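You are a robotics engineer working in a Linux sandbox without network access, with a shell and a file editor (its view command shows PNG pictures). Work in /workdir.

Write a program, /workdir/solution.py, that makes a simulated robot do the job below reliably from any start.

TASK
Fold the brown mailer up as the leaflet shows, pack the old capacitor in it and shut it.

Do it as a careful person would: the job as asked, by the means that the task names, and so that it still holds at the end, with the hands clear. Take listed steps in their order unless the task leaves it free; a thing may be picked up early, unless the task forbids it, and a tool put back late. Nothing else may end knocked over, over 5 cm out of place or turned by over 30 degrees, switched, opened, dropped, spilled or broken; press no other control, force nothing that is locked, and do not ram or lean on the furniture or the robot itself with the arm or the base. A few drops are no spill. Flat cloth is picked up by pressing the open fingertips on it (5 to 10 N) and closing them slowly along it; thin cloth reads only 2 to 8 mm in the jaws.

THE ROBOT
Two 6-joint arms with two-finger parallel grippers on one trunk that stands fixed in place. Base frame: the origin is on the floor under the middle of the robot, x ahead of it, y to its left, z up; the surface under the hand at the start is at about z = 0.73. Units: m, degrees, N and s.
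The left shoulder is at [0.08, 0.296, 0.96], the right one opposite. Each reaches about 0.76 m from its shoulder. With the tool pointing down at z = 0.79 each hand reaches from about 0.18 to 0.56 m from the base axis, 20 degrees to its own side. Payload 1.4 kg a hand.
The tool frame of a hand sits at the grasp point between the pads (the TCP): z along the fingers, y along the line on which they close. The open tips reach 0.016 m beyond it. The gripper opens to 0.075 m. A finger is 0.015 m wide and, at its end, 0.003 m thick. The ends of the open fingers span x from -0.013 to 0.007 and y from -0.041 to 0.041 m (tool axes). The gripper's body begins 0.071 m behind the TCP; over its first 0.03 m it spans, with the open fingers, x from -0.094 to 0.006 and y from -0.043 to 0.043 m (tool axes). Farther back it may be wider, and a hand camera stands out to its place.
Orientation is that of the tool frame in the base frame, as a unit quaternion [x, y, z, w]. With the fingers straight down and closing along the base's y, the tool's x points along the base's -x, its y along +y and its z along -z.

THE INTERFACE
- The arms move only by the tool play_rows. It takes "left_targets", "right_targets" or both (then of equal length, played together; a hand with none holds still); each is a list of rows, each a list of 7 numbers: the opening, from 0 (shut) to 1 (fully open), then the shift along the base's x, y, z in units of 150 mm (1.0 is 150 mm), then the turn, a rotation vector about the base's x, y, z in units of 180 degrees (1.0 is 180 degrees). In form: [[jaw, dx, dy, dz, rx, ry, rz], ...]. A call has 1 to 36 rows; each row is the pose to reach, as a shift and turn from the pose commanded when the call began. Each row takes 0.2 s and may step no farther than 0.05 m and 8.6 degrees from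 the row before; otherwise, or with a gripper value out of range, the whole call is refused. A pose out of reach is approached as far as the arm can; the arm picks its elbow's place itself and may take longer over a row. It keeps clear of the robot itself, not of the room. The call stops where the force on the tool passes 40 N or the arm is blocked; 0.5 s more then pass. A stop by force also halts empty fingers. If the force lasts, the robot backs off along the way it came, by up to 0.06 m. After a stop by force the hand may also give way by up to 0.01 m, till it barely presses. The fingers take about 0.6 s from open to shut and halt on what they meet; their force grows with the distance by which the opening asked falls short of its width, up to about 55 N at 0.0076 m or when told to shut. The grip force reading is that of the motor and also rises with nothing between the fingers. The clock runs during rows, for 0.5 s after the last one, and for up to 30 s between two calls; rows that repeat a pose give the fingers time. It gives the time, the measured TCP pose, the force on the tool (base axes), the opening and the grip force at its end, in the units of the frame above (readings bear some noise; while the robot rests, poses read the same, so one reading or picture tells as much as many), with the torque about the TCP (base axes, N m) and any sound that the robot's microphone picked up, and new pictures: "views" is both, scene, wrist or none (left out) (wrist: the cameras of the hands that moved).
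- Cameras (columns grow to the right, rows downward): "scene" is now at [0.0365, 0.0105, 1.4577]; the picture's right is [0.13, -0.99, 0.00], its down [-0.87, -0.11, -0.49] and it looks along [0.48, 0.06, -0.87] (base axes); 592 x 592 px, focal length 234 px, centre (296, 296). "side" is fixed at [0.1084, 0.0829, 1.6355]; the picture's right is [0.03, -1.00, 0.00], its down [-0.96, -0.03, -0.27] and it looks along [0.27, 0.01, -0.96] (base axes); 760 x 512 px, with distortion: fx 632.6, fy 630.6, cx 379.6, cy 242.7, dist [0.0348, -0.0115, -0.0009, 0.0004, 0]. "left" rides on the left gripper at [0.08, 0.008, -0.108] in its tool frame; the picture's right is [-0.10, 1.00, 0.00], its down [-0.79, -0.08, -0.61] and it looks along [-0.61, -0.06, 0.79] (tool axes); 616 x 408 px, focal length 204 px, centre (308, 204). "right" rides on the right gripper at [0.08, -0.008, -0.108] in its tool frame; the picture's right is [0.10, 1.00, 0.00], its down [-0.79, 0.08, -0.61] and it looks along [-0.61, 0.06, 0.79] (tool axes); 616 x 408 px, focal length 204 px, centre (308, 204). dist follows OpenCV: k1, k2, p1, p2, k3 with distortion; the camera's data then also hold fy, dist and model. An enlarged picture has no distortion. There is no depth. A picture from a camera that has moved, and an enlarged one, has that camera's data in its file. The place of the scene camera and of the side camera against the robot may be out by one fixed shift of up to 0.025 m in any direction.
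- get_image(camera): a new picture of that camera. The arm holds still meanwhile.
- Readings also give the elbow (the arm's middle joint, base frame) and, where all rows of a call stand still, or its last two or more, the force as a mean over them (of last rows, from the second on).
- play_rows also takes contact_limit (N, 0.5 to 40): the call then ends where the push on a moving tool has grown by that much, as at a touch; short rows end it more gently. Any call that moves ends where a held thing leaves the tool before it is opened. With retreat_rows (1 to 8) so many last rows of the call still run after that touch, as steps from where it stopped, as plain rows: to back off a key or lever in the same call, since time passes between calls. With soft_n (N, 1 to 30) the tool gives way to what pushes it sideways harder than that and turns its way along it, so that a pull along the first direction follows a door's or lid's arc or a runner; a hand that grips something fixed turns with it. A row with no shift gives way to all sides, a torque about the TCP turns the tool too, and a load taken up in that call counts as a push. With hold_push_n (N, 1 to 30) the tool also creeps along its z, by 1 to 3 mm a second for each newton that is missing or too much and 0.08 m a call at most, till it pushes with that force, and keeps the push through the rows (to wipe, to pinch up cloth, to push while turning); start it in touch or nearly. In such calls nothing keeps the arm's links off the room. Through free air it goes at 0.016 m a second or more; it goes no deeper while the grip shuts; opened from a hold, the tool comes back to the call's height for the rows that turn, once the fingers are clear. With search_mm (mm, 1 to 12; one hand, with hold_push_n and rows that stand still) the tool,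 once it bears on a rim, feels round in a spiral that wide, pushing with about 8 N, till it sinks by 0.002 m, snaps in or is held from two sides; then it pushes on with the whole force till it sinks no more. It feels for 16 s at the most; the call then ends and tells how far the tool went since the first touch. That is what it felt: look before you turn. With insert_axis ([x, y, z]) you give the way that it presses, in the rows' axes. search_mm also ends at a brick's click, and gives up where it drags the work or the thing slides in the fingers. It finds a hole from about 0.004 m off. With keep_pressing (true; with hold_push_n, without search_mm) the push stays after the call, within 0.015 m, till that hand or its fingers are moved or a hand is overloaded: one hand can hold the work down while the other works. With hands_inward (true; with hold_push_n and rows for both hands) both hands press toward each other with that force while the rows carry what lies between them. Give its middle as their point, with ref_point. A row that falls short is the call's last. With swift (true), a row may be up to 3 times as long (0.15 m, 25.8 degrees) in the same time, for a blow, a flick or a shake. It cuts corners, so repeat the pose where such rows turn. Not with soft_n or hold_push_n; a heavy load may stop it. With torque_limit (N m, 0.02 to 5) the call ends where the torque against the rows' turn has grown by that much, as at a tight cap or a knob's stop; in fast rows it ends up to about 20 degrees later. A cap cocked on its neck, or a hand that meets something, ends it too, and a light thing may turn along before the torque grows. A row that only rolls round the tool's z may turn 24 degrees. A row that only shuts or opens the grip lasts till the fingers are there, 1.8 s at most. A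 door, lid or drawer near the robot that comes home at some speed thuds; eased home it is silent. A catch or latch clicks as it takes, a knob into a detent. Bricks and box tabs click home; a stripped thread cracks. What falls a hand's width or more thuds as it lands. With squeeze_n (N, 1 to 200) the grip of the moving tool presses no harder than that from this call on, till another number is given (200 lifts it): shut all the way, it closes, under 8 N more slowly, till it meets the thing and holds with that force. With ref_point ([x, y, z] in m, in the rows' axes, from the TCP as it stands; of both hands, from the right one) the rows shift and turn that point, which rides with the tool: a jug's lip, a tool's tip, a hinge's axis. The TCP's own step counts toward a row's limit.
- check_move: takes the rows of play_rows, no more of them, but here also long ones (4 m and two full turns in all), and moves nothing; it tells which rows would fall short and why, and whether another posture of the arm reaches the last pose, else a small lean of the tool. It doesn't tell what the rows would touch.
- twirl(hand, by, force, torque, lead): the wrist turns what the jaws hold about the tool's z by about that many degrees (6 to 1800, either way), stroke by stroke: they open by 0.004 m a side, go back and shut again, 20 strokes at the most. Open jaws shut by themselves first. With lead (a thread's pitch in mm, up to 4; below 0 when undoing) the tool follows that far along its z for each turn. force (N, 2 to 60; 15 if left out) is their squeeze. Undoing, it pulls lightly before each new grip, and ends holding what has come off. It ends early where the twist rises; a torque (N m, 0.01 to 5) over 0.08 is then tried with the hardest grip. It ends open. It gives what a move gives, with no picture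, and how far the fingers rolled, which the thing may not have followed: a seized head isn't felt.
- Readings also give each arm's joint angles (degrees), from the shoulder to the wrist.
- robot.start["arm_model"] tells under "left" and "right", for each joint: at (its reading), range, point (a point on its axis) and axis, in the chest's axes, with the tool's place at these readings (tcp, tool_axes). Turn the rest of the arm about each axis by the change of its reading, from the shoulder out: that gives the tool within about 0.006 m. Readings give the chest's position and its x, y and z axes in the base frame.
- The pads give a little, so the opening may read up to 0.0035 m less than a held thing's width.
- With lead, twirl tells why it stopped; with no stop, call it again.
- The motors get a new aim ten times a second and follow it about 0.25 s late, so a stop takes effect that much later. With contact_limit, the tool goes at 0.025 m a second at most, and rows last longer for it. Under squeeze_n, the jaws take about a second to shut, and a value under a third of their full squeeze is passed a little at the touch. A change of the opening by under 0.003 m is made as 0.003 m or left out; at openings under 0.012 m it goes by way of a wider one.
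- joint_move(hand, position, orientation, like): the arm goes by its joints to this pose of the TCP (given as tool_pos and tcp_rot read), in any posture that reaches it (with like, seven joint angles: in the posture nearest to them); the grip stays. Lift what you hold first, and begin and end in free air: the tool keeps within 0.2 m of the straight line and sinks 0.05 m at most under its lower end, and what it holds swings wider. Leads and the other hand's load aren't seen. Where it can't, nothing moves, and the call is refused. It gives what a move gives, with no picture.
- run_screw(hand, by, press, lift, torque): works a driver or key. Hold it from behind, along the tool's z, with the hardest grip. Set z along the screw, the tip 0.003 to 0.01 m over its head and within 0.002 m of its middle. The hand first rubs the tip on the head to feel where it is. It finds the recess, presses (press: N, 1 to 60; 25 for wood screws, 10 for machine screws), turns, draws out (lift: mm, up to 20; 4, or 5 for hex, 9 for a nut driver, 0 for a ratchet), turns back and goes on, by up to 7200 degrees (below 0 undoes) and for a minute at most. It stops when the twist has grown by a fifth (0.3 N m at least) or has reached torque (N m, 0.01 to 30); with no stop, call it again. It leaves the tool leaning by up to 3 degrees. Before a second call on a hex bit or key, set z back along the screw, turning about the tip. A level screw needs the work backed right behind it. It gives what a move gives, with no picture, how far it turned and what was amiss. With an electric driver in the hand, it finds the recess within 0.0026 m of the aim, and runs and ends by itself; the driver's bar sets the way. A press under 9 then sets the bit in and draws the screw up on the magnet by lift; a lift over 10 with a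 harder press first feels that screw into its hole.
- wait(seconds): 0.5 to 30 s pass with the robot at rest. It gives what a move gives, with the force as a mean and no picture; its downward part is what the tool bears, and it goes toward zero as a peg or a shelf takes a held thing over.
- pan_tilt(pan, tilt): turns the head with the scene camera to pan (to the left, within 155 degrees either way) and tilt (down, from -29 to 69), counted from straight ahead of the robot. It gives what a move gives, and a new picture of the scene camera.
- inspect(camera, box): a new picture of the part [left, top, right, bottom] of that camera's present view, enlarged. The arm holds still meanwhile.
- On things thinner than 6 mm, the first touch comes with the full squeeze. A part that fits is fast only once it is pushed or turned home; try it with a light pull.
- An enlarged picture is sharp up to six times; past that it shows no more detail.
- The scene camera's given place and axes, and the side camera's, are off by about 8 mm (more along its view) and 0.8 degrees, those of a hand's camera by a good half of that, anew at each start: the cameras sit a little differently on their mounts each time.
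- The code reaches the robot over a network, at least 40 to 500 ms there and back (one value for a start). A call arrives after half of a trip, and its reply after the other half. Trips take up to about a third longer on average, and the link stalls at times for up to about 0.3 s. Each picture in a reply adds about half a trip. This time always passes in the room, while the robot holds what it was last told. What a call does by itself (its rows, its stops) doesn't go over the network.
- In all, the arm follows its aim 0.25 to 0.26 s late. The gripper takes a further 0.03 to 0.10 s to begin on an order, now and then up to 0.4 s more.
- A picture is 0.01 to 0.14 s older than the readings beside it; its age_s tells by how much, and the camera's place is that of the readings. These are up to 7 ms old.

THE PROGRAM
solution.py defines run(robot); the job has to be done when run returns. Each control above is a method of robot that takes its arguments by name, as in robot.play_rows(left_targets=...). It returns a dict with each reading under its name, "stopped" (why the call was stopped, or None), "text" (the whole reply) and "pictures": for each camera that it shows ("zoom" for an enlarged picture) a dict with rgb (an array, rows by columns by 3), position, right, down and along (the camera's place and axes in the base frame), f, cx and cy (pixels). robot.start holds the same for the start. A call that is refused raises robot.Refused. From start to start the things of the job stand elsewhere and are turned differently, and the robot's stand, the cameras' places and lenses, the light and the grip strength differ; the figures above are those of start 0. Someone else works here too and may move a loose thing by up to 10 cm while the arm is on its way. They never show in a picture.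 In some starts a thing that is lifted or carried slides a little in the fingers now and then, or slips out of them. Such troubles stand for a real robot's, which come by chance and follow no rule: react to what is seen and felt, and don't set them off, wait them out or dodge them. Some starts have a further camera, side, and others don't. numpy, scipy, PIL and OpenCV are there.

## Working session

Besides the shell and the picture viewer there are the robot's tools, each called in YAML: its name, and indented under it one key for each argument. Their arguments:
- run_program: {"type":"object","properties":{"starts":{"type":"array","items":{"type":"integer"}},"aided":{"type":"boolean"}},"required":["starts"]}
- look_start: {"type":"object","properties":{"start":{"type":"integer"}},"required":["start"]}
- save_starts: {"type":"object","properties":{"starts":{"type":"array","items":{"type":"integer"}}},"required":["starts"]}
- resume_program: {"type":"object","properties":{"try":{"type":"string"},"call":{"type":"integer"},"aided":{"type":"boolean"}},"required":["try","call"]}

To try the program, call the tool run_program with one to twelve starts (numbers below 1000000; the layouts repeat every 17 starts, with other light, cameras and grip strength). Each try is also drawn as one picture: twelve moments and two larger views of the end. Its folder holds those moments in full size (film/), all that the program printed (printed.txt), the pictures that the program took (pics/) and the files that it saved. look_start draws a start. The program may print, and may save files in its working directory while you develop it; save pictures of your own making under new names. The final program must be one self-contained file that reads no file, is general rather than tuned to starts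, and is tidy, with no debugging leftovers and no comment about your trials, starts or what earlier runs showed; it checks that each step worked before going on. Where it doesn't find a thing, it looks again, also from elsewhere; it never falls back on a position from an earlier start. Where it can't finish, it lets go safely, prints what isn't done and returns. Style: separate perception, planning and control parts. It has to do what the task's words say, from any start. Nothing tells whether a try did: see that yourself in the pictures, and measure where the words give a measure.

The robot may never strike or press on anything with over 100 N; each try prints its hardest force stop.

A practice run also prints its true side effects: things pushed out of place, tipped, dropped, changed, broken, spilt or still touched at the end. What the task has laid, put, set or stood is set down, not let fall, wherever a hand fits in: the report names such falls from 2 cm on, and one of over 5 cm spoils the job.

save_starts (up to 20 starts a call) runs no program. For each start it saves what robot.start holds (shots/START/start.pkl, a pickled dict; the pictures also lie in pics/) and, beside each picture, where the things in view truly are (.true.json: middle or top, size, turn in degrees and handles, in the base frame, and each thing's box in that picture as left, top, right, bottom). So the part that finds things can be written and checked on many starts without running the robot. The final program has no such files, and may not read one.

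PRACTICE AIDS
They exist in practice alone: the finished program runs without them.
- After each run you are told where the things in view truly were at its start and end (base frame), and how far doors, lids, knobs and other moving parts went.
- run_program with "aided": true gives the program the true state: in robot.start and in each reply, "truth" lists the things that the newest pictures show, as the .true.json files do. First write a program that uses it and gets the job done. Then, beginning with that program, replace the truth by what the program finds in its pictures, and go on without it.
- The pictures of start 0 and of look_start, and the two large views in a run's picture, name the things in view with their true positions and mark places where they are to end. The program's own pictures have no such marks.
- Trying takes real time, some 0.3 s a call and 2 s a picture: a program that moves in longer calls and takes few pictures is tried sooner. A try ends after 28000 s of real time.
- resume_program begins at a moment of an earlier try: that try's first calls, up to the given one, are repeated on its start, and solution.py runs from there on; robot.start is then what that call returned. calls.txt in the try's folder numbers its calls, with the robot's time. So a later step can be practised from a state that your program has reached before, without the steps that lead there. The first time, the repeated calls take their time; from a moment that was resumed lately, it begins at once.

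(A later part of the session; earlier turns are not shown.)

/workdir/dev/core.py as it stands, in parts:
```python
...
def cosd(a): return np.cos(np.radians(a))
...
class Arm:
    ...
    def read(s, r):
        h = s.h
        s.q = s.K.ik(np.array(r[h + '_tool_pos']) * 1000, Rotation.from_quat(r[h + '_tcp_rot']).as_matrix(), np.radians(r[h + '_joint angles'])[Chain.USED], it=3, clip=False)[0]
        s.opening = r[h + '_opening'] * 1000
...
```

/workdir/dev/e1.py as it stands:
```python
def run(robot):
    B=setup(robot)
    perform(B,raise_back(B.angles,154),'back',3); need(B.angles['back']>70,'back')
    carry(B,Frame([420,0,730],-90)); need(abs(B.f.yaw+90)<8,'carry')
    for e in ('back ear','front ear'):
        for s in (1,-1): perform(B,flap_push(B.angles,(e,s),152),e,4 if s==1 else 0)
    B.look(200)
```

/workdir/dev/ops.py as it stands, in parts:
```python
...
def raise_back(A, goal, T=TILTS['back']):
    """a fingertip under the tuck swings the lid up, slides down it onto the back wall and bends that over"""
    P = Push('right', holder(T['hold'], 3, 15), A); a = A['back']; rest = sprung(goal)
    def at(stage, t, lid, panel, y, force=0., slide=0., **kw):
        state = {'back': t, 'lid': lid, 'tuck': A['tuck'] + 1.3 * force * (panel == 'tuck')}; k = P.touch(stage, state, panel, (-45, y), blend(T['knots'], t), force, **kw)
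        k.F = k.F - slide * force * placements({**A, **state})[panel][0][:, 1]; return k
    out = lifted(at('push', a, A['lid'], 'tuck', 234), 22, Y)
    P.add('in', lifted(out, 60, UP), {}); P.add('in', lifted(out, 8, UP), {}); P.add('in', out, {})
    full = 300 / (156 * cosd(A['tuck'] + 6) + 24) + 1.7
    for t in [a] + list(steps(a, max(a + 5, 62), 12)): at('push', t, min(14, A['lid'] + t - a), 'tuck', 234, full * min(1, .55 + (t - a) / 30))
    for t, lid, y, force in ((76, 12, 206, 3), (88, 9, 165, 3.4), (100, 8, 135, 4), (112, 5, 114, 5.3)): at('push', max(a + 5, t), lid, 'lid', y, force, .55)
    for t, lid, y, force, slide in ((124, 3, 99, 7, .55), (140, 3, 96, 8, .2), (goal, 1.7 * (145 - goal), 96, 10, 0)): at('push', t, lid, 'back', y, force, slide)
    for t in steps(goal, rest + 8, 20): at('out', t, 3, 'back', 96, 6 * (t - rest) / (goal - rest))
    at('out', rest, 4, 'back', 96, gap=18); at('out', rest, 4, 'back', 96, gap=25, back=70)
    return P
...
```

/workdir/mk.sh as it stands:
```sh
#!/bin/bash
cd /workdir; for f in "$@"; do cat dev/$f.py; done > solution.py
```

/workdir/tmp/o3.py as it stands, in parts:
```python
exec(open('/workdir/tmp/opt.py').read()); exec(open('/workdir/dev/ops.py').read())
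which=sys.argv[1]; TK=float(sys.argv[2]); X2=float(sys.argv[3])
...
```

resume_program:
  try: "038_start12"
  call: 120
  aided: true

```text
start 12: the program crashed; ended at 320 s after 26 calls; force stops 0; side effects: none; picture: runs/043_start12/film.png
truly, at the start (base frame, m): brown mailer middle [0.408, -0.046, 0.731], turned -96.0 degrees; old capacitor middle [0.505, -0.298, 0.746], turned -76.0 degrees; brown mailer inside top [0.412, -0.046, 0.733], turned -96.0 degrees; brown mailer left front ear middle [0.343, 0.076, 0.731], turned to -0.0 degrees (shut 90.0, open 0.0); brown mailer left outer wall middle [0.421, 0.073, 0.731], turned to -0.0 degrees (shut 90.0, open 0.0); brown mailer front wall middle [0.329, -0.037, 0.731], turned to 0.0 degrees (shut 90.0, open 0.0); brown mailer left wall top middle [0.424, 0.101, 0.731], turned to 0.0 degrees (shut 90.0, open 0.0); brown mailer left inner wall middle [0.427, 0.129, 0.731], turned to 0.0 degrees (shut 90.0, open 0.0); brown mailer left back ear middle [0.498, 0.059, 0.731], turned to 0.0 degrees (shut 90.0, open 0.0); brown mailer right inner wall middle [0.389, -0.221, 0.731], turned to 0.0 degrees (shut 90.0, open 0.0); brown mailer right front ear middle [0.318, -0.15, 0.731], turned to -0.0 degrees (shut 90.0, open 0.0); brown mailer right wall top middle [0.392, -0.193, 0.731], turned to 0.0 degrees (shut 90.0, open 0.0); brown mailer back wall middle [0.487, -0.054, 0.731], turned to -0.0 degrees (shut 90.0, open 0.0); brown mailer right outer wall middle [0.395, -0.164, 0.731], turned to -0.0 degrees (shut 90.0, open 0.0); brown mailer right back ear middle [0.473, -0.167, 0.731], turned to 0.0 degrees (shut 90.0, open 0.0); brown mailer left lid wing middle [0.577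, 0.037, 0.731], turned to 0.0 degrees (shut 90.0, open 0.0)
truly, at the end (base frame, m): brown mailer middle [0.418, 0.049, 0.732], turned -151.0 degrees; old capacitor middle [0.329, -0.372, 0.746], turned 0.0 degrees; brown mailer inside top [0.42, 0.046, 0.733], turned -151.0 degrees; brown mailer front wall middle [0.39, 0.098, 0.757], turned to 86.4 degrees (shut 90.0, open 0.0); brown mailer left front ear middle [0.479, 0.163, 0.755], turned to -33.9 degrees (shut 90.0, open 0.0); brown mailer right lid wing middle [0.408, -0.138, 0.732], turned to 0.1 degrees (shut 90.0, open 0.0); brown mailer right front ear middle [0.289, 0.056, 0.755], turned to -33.9 degrees (shut 90.0, open 0.0); brown mailer right back ear middle [0.357, -0.074, 0.732], turned to 0.1 degrees (shut 90.0, open 0.0); brown mailer right inner wall middle [0.271, -0.033, 0.75], turned to 45.6 degrees (shut 90.0, open 0.0); brown mailer tuck flap middle [0.526, -0.144, 0.751], turned to 55.9 degrees (shut 90.0, open 0.0); brown mailer right wall top middle [0.289, -0.023, 0.732], turned to 0.3 degrees (shut 90.0, open 0.0); brown mailer left outer wall middle [0.521, 0.108, 0.732], turned to -0.0 degrees (shut 90.0, open 0.0); brown mailer lid middle [0.495, -0.088, 0.732], turned to 0.6 degrees (shut 90.0, open 0.0); brown mailer right outer wall middle [0.314, -0.009, 0.732], turned to 0.1 degrees (shut 90.0, open 0.0); brown mailer left wall top middle [0.546, 0.122, 0.732], turned to 0.4 degrees (shut 90.0, open 0.0); brown mailer left inner wall middle [0.57, 0.135, 0.741], turned to 22.0 degrees (shut 90.0, open 0.0)
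truly, parts that move: brown mailer left front ear turns from 90 (shut) to 0 (open) degrees: -0 at the start, -33.9 to -0 on the way, -33.9 at the end; brown mailer left outer wall turns from 90 (shut) to 0 (open) degrees: -0 at the start, -0 to -0 on the way, -0 at the end; brown mailer front wall turns from 90 (shut) to 0 (open) degrees: 0 at the start, 0 to 86.4 on the way, 86.4 at the end; brown mailer left wall top turns from 90 (shut) to 0 (open) degrees: 0 at the start, 0 to 0.4 on the way, 0.4 at the end; brown mailer left inner wall turns from 90 (shut) to 0 (open) degrees: 0 at the start, 0 to 22 on the way, 22 at the end; brown mailer left back ear turns from 90 (shut) to 0 (open) degrees: 0 at the start, 0 to 0.3 on the way, 0.3 at the end; brown mailer right inner wall turns from 90 (shut) to 0 (open) degrees: 0 at the start, 0 to 45.7 on the way, 45.6 at the end; brown mailer right front ear turns from 90 (shut) to 0 (open) degrees: -0 at the start, -33.9 to -0 on the way, -33.9 at the end
 back in p [-47.  249.9  19.9] err [-2.   0.   1.4] w 0.0 F [-0.2 -0.4 -0.8] | fw=86 lfe=-34 liw=22 rfe=-34 riw=46 tf=56 | box [0. 0. 2.] -150.0 t0 @289
   3 ff [ 0.  -4.2  0.6] p [-43.9 201.8  76.2] err [  1.1 -10.2   5.5] w 0.0 F [ 0.1 -3.3 -0.9] | bw=14 l=12 tf=67 | box [ 0. -1.  2.] -150.0 t0 @292
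   6 ff [ 0.  -4.2 -2.2] p [-33.5 121.6 137.3] err [ 11.5 -24.   -8.1] w 0.0 F [-0.2 -0.4 -0.5] | bw=0 l=1 tf=56 | box [ 0. -1.  2.] -151.0 t0 @295
   9 ff [ 0.  -3.1 -1.5] p [-34.1  61.  144.5] err [ 10.9 -16.1  -7.2] w 0.0 F [-0.8 -0.8 -0.7] |  | box [ 0. -1.  2.] -151.0 t0 @297
   12 ff [ 0.  -3.4 -5. ] p [-19.2  23.8  29.9] err [ 25.8 -11.6 -29.3] w 0.0 F [-0.7 -1.1 -1.4] |  | box [ 0. -1.  2.] -151.0 t0 @300
 back push p [-42.8   7.4   5.1] err [  2.2 -10.5 -18.2] w 0.0 F [-1.7 -1.4 -2.1] |  | box [ 0. -1.  2.] -151.0 t0 @304
back done |  | box [-0.  0.  2.] -151.0 t0 @320
Traceback (most recent call last):
  File "solution.py", line 613, in run
    perform(B,raise_back(B.angles,154),'back',3); need(B.angles['back']>70,'back')
                                                  ~~~~^^^^^^^^^^^^^^^^^^^^^^^^^^^^
  File "solution.py", line 303, in need
    if not ok: raise Failed(what)
               ^^^^^^^^^^^^^^^^^^
<run_path>.Failed: back
```

```bash
cd /workdir; python3 - <<'P'
s=open('dev/ops.py').read()
s=s.replace("full = 300 / (156 * cosd(A['tuck'] + 6) + 24) + 1.7","full = 360 / (156 * cosd(A['tuck'] + 10) + 20) + 2.5").replace("'tuck', 234","'tuck', 229").replace("1.3 * force * (panel","1.8 * force * (panel").replace("min(14, A['lid'] + t - a)","min(17, A['lid'] + t - a)")
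s=s.replace("full * min(1, .55 + (t - a) / 30)","full * min(1, .7 + (t - a) / 30)")
open('dev/ops.py','w').write(s)
P
sed -i "s/'back',3)/'back',2)/" dev/e1.py; ./mk.sh core box plan crease push acts ops e1
```

```text
(no output)
```

resume_program:
  try: "038_start12"
  call: 120
  aided: true

```text
start 12: the program crashed; ended at 323 s after 29 calls; force stops 0; side effects: none; picture: runs/044_start12/film.png
truly, at the start (base frame, m): brown mailer middle [0.408, -0.046, 0.731], turned -96.0 degrees; old capacitor middle [0.505, -0.298, 0.746], turned -76.0 degrees; brown mailer inside top [0.412, -0.046, 0.733], turned -96.0 degrees; brown mailer left front ear middle [0.343, 0.076, 0.731], turned to -0.0 degrees (shut 90.0, open 0.0); brown mailer left outer wall middle [0.421, 0.073, 0.731], turned to -0.0 degrees (shut 90.0, open 0.0); brown mailer front wall middle [0.329, -0.037, 0.731], turned to 0.0 degrees (shut 90.0, open 0.0); brown mailer left wall top middle [0.424, 0.101, 0.731], turned to 0.0 degrees (shut 90.0, open 0.0); brown mailer left inner wall middle [0.427, 0.129, 0.731], turned to 0.0 degrees (shut 90.0, open 0.0); brown mailer left back ear middle [0.498, 0.059, 0.731], turned to 0.0 degrees (shut 90.0, open 0.0); brown mailer right inner wall middle [0.389, -0.221, 0.731], turned to 0.0 degrees (shut 90.0, open 0.0); brown mailer right front ear middle [0.318, -0.15, 0.731], turned to -0.0 degrees (shut 90.0, open 0.0); brown mailer right wall top middle [0.392, -0.193, 0.731], turned to 0.0 degrees (shut 90.0, open 0.0); brown mailer back wall middle [0.487, -0.054, 0.731], turned to -0.0 degrees (shut 90.0, open 0.0); brown mailer right outer wall middle [0.395, -0.164, 0.731], turned to -0.0 degrees (shut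 90.0, open 0.0); brown mailer right back ear middle [0.473, -0.167, 0.731], turned to 0.0 degrees (shut 90.0, open 0.0); brown mailer left lid wing middle [0.577, 0.037, 0.731], turned to 0.0 degrees (shut 90.0, open 0.0)
truly, at the end (base frame, m): brown mailer middle [0.415, 0.051, 0.732], turned -152.0 degrees; old capacitor middle [0.329, -0.372, 0.746], turned 0.0 degrees; brown mailer inside top [0.417, 0.048, 0.733], turned -152.0 degrees; brown mailer right lid wing middle [0.401, -0.133, 0.751], turned to 0.1 degrees (shut 90.0, open 0.0); brown mailer front wall middle [0.389, 0.1, 0.757], turned to 86.4 degrees (shut 90.0, open 0.0); brown mailer left front ear middle [0.479, 0.163, 0.755], turned to -33.9 degrees (shut 90.0, open 0.0); brown mailer right front ear middle [0.287, 0.06, 0.755], turned to -33.9 degrees (shut 90.0, open 0.0); brown mailer tuck flap middle [0.515, -0.135, 0.79], turned to 45.1 degrees (shut 90.0, open 0.0); brown mailer right back ear middle [0.353, -0.071, 0.732], turned to 0.1 degrees (shut 90.0, open 0.0); brown mailer right inner wall middle [0.267, -0.029, 0.75], turned to 45.6 degrees (shut 90.0, open 0.0); brown mailer lid middle [0.488, -0.084, 0.751], turned to 21.3 degrees (shut 90.0, open 0.0); brown mailer right wall top middle [0.285, -0.019, 0.732], turned to 0.3 degrees (shut 90.0, open 0.0); brown mailer left outer wall middle [0.52, 0.108, 0.732], turned to -0.0 degrees (shut 90.0, open 0.0); brown mailer right outer wall middle [0.311, -0.005, 0.732], turned to 0.2 degrees (shut 90.0, open 0.0); brown mailer left wall top middle [0.546, 0.121, 0.732], turned to 0.4 degrees (shut 90.0, open 0.0); brown mailer left inner wall middle [0.569, 0.134, 0.741], turned to 22.0 degrees (shut 90.0, open 0.0)
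truly, parts that move: brown mailer left front ear turns from 90 (shut) to 0 (open) degrees: -0 at the start, -33.9 to -0 on the way, -33.9 at the end; brown mailer left outer wall turns from 90 (shut) to 0 (open) degrees: -0 at the start, -0 to -0 on the way, -0 at the end; brown mailer front wall turns from 90 (shut) to 0 (open) degrees: 0 at the start, 0 to 86.4 on the way, 86.4 at the end; brown mailer left wall top turns from 90 (shut) to 0 (open) degrees: 0 at the start, 0 to 0.4 on the way, 0.4 at the end; brown mailer left inner wall turns from 90 (shut) to 0 (open) degrees: 0 at the start, 0 to 22 on the way, 22 at the end; brown mailer left back ear turns from 90 (shut) to 0 (open) degrees: 0 at the start, 0 to 0.3 on the way, 0.3 at the end; brown mailer right inner wall turns from 90 (shut) to 0 (open) degrees: 0 at the start, 0 to 45.7 on the way, 45.6 at the end; brown mailer right front ear turns from 90 (shut) to 0 (open) degrees: -0 at the start, -33.9 to -0 on the way, -33.9 at the end
 back in p [-46.4 247.4  12.1] err [-1.4 -0.4 -1.8] w 0.0 F [-0.3 -0.2 -0.6] | fw=86 lfe=-34 liw=22 rfe=-34 riw=46 tf=56 | box [0. 0. 2.] -150.0 t0 @289
   2 ff [ 0.  -4.3  2. ] p [-46.3 217.8  24.1] err [-1.3 -5.5  7.8] w 0.0 F [-0.6 -4.1  0.3] | bw=4 l=4 tf=61 | box [0. 0. 2.] -150.0 t0 @291
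   4 ff [ 0.  -6.6 -1.9] p [-39.6 163.8 105.1] err [  5.4 -21.6   1.4] w 0.0 F [ 0.8 -3.5 -1.6] | bw=13 l=41 tf=64 | box [ 1. -4.  2.] -151.0 t0 @294
   6 ff [ 0.  -5.5 -4.1] p [-32.9 120.5 126.3] err [ 12.1 -19.3 -16.4] w 0.0 F [ 1. -2. -1.] | l=61 | box [ 2. -4.  2.] -152.0 t0 @296
   8 ff [ 0.  -3.7 -5.7] p [-23.5  69.2 134.2] err [ 21.5 -15.1 -29.5] w 0.0 F [-0.1 -0.2 -0.1] | bw=-0 l=29 tf=56 | box [ 2. -4.  2.] -152.0 t0 @298
   10 ff [ 0.  -3.1 -2.3] p [-32.7  39.6 101.6] err [ 12.3 -15.5 -11.2] w 0.0 F [-1.  -1.1 -1.5] |  | box [ 2. -4.  2.] -152.0 t0 @300
   12 ff [ 0.  -3.4 -5. ] p [-20.6  22.6  29.5] err [ 24.4 -12.8 -29.6] w 0.0 F [-0.9 -1.1 -1.9] |  | box [ 2. -4.  2.] -152.0 t0 @302
   14 ff [ 0.  -3.9 -7.2] p [-14.   21.    6.6] err [ 31.   -3.5 -25.2] w 0.0 F [-3.2 -4.7 -6.9] |  | box [ 2. -4.  1.] -152.0 t0 @303
 back push p [-39.4   8.4   5.5] err [  5.6  -9.5 -17.8] w 0.0 F [-1.4 -1.5 -2.8] |  | box [ 2. -4.  2.] -152.0 t0 @307
back done | l=21 tf=45 | box [ 0. -0.  2.] -152.0 t0 @322
Traceback (most recent call last):
  File "solution.py", line 613, in run
    perform(B,raise_back(B.angles,154),'back',2); need(B.angles['back']>70,'back')
                                                  ~~~~^^^^^^^^^^^^^^^^^^^^^^^^^^^^
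  File "solution.py", line 303, in need
    if not ok: raise Failed(what)
               ^^^^^^^^^^^^^^^^^^
<run_path>.Failed: back
```

```bash
cd /workdir && ls dev tmp runs | head -150 && wc -l dev/*.py
```

```text
dev:
acts.py
base.py
box.py
core.py
crease.py
curl0.py
curl1.py
e1.py
e2.py
e3.py
e4.py
e5.py
e6.py
e7.py
e8.py
e9.py
flat.py
kin.py
mot.py
ops.py
plan.py
push.py
setup12.py

runs:
002_start1
003_start1
004_start12
005_start12
005_start15
006_start12
007_start11
008_start12
009_start12
010_start12
011_start12
012_start12
013_start12
014_start12
015_start12
016_start12
017_start12
018_start12
019_start12
020_start12
021_start12
022_start12
023_start12
024_start12
025_start12
026_start12
027_start12
028_start12
029_start12
030_start12
031_start12
032_start12
033_start12
034_start12
035_start12
036_start12
037_start12
038_start12
039_start12
040_start12
041_start12
042_start12
043_start12
044_start12

tmp:
a.png
b.png
cal.pkl
dry.py
geo.py
l1
l2
lead.py
mont.py
o1.py
o2.py
o3.py
opt.py
p1.py
p2.py
p3.py
p4.py
t1.py
t2.py
t3.py
t4.py
t5.py
t6.py
t7.py
t8.py
   13 dev/acts.py
   63 dev/base.py
   96 dev/box.py
  205 dev/core.py
   96 dev/crease.py
   27 dev/curl0.py
   28 dev/curl1.py
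    7 dev/e1.py
   17 dev/e2.py
   22 dev/e3.py
   19 dev/e4.py
   13 dev/e5.py
   15 dev/e6.py
   29 dev/e7.py
   18 dev/e8.py
   32 dev/e9.py
   52 dev/flat.py
   38 dev/kin.py
  108 dev/mot.py
   89 dev/ops.py
   83 dev/plan.py
   28 dev/push.py
   15 dev/setup12.py
 1113 total
```

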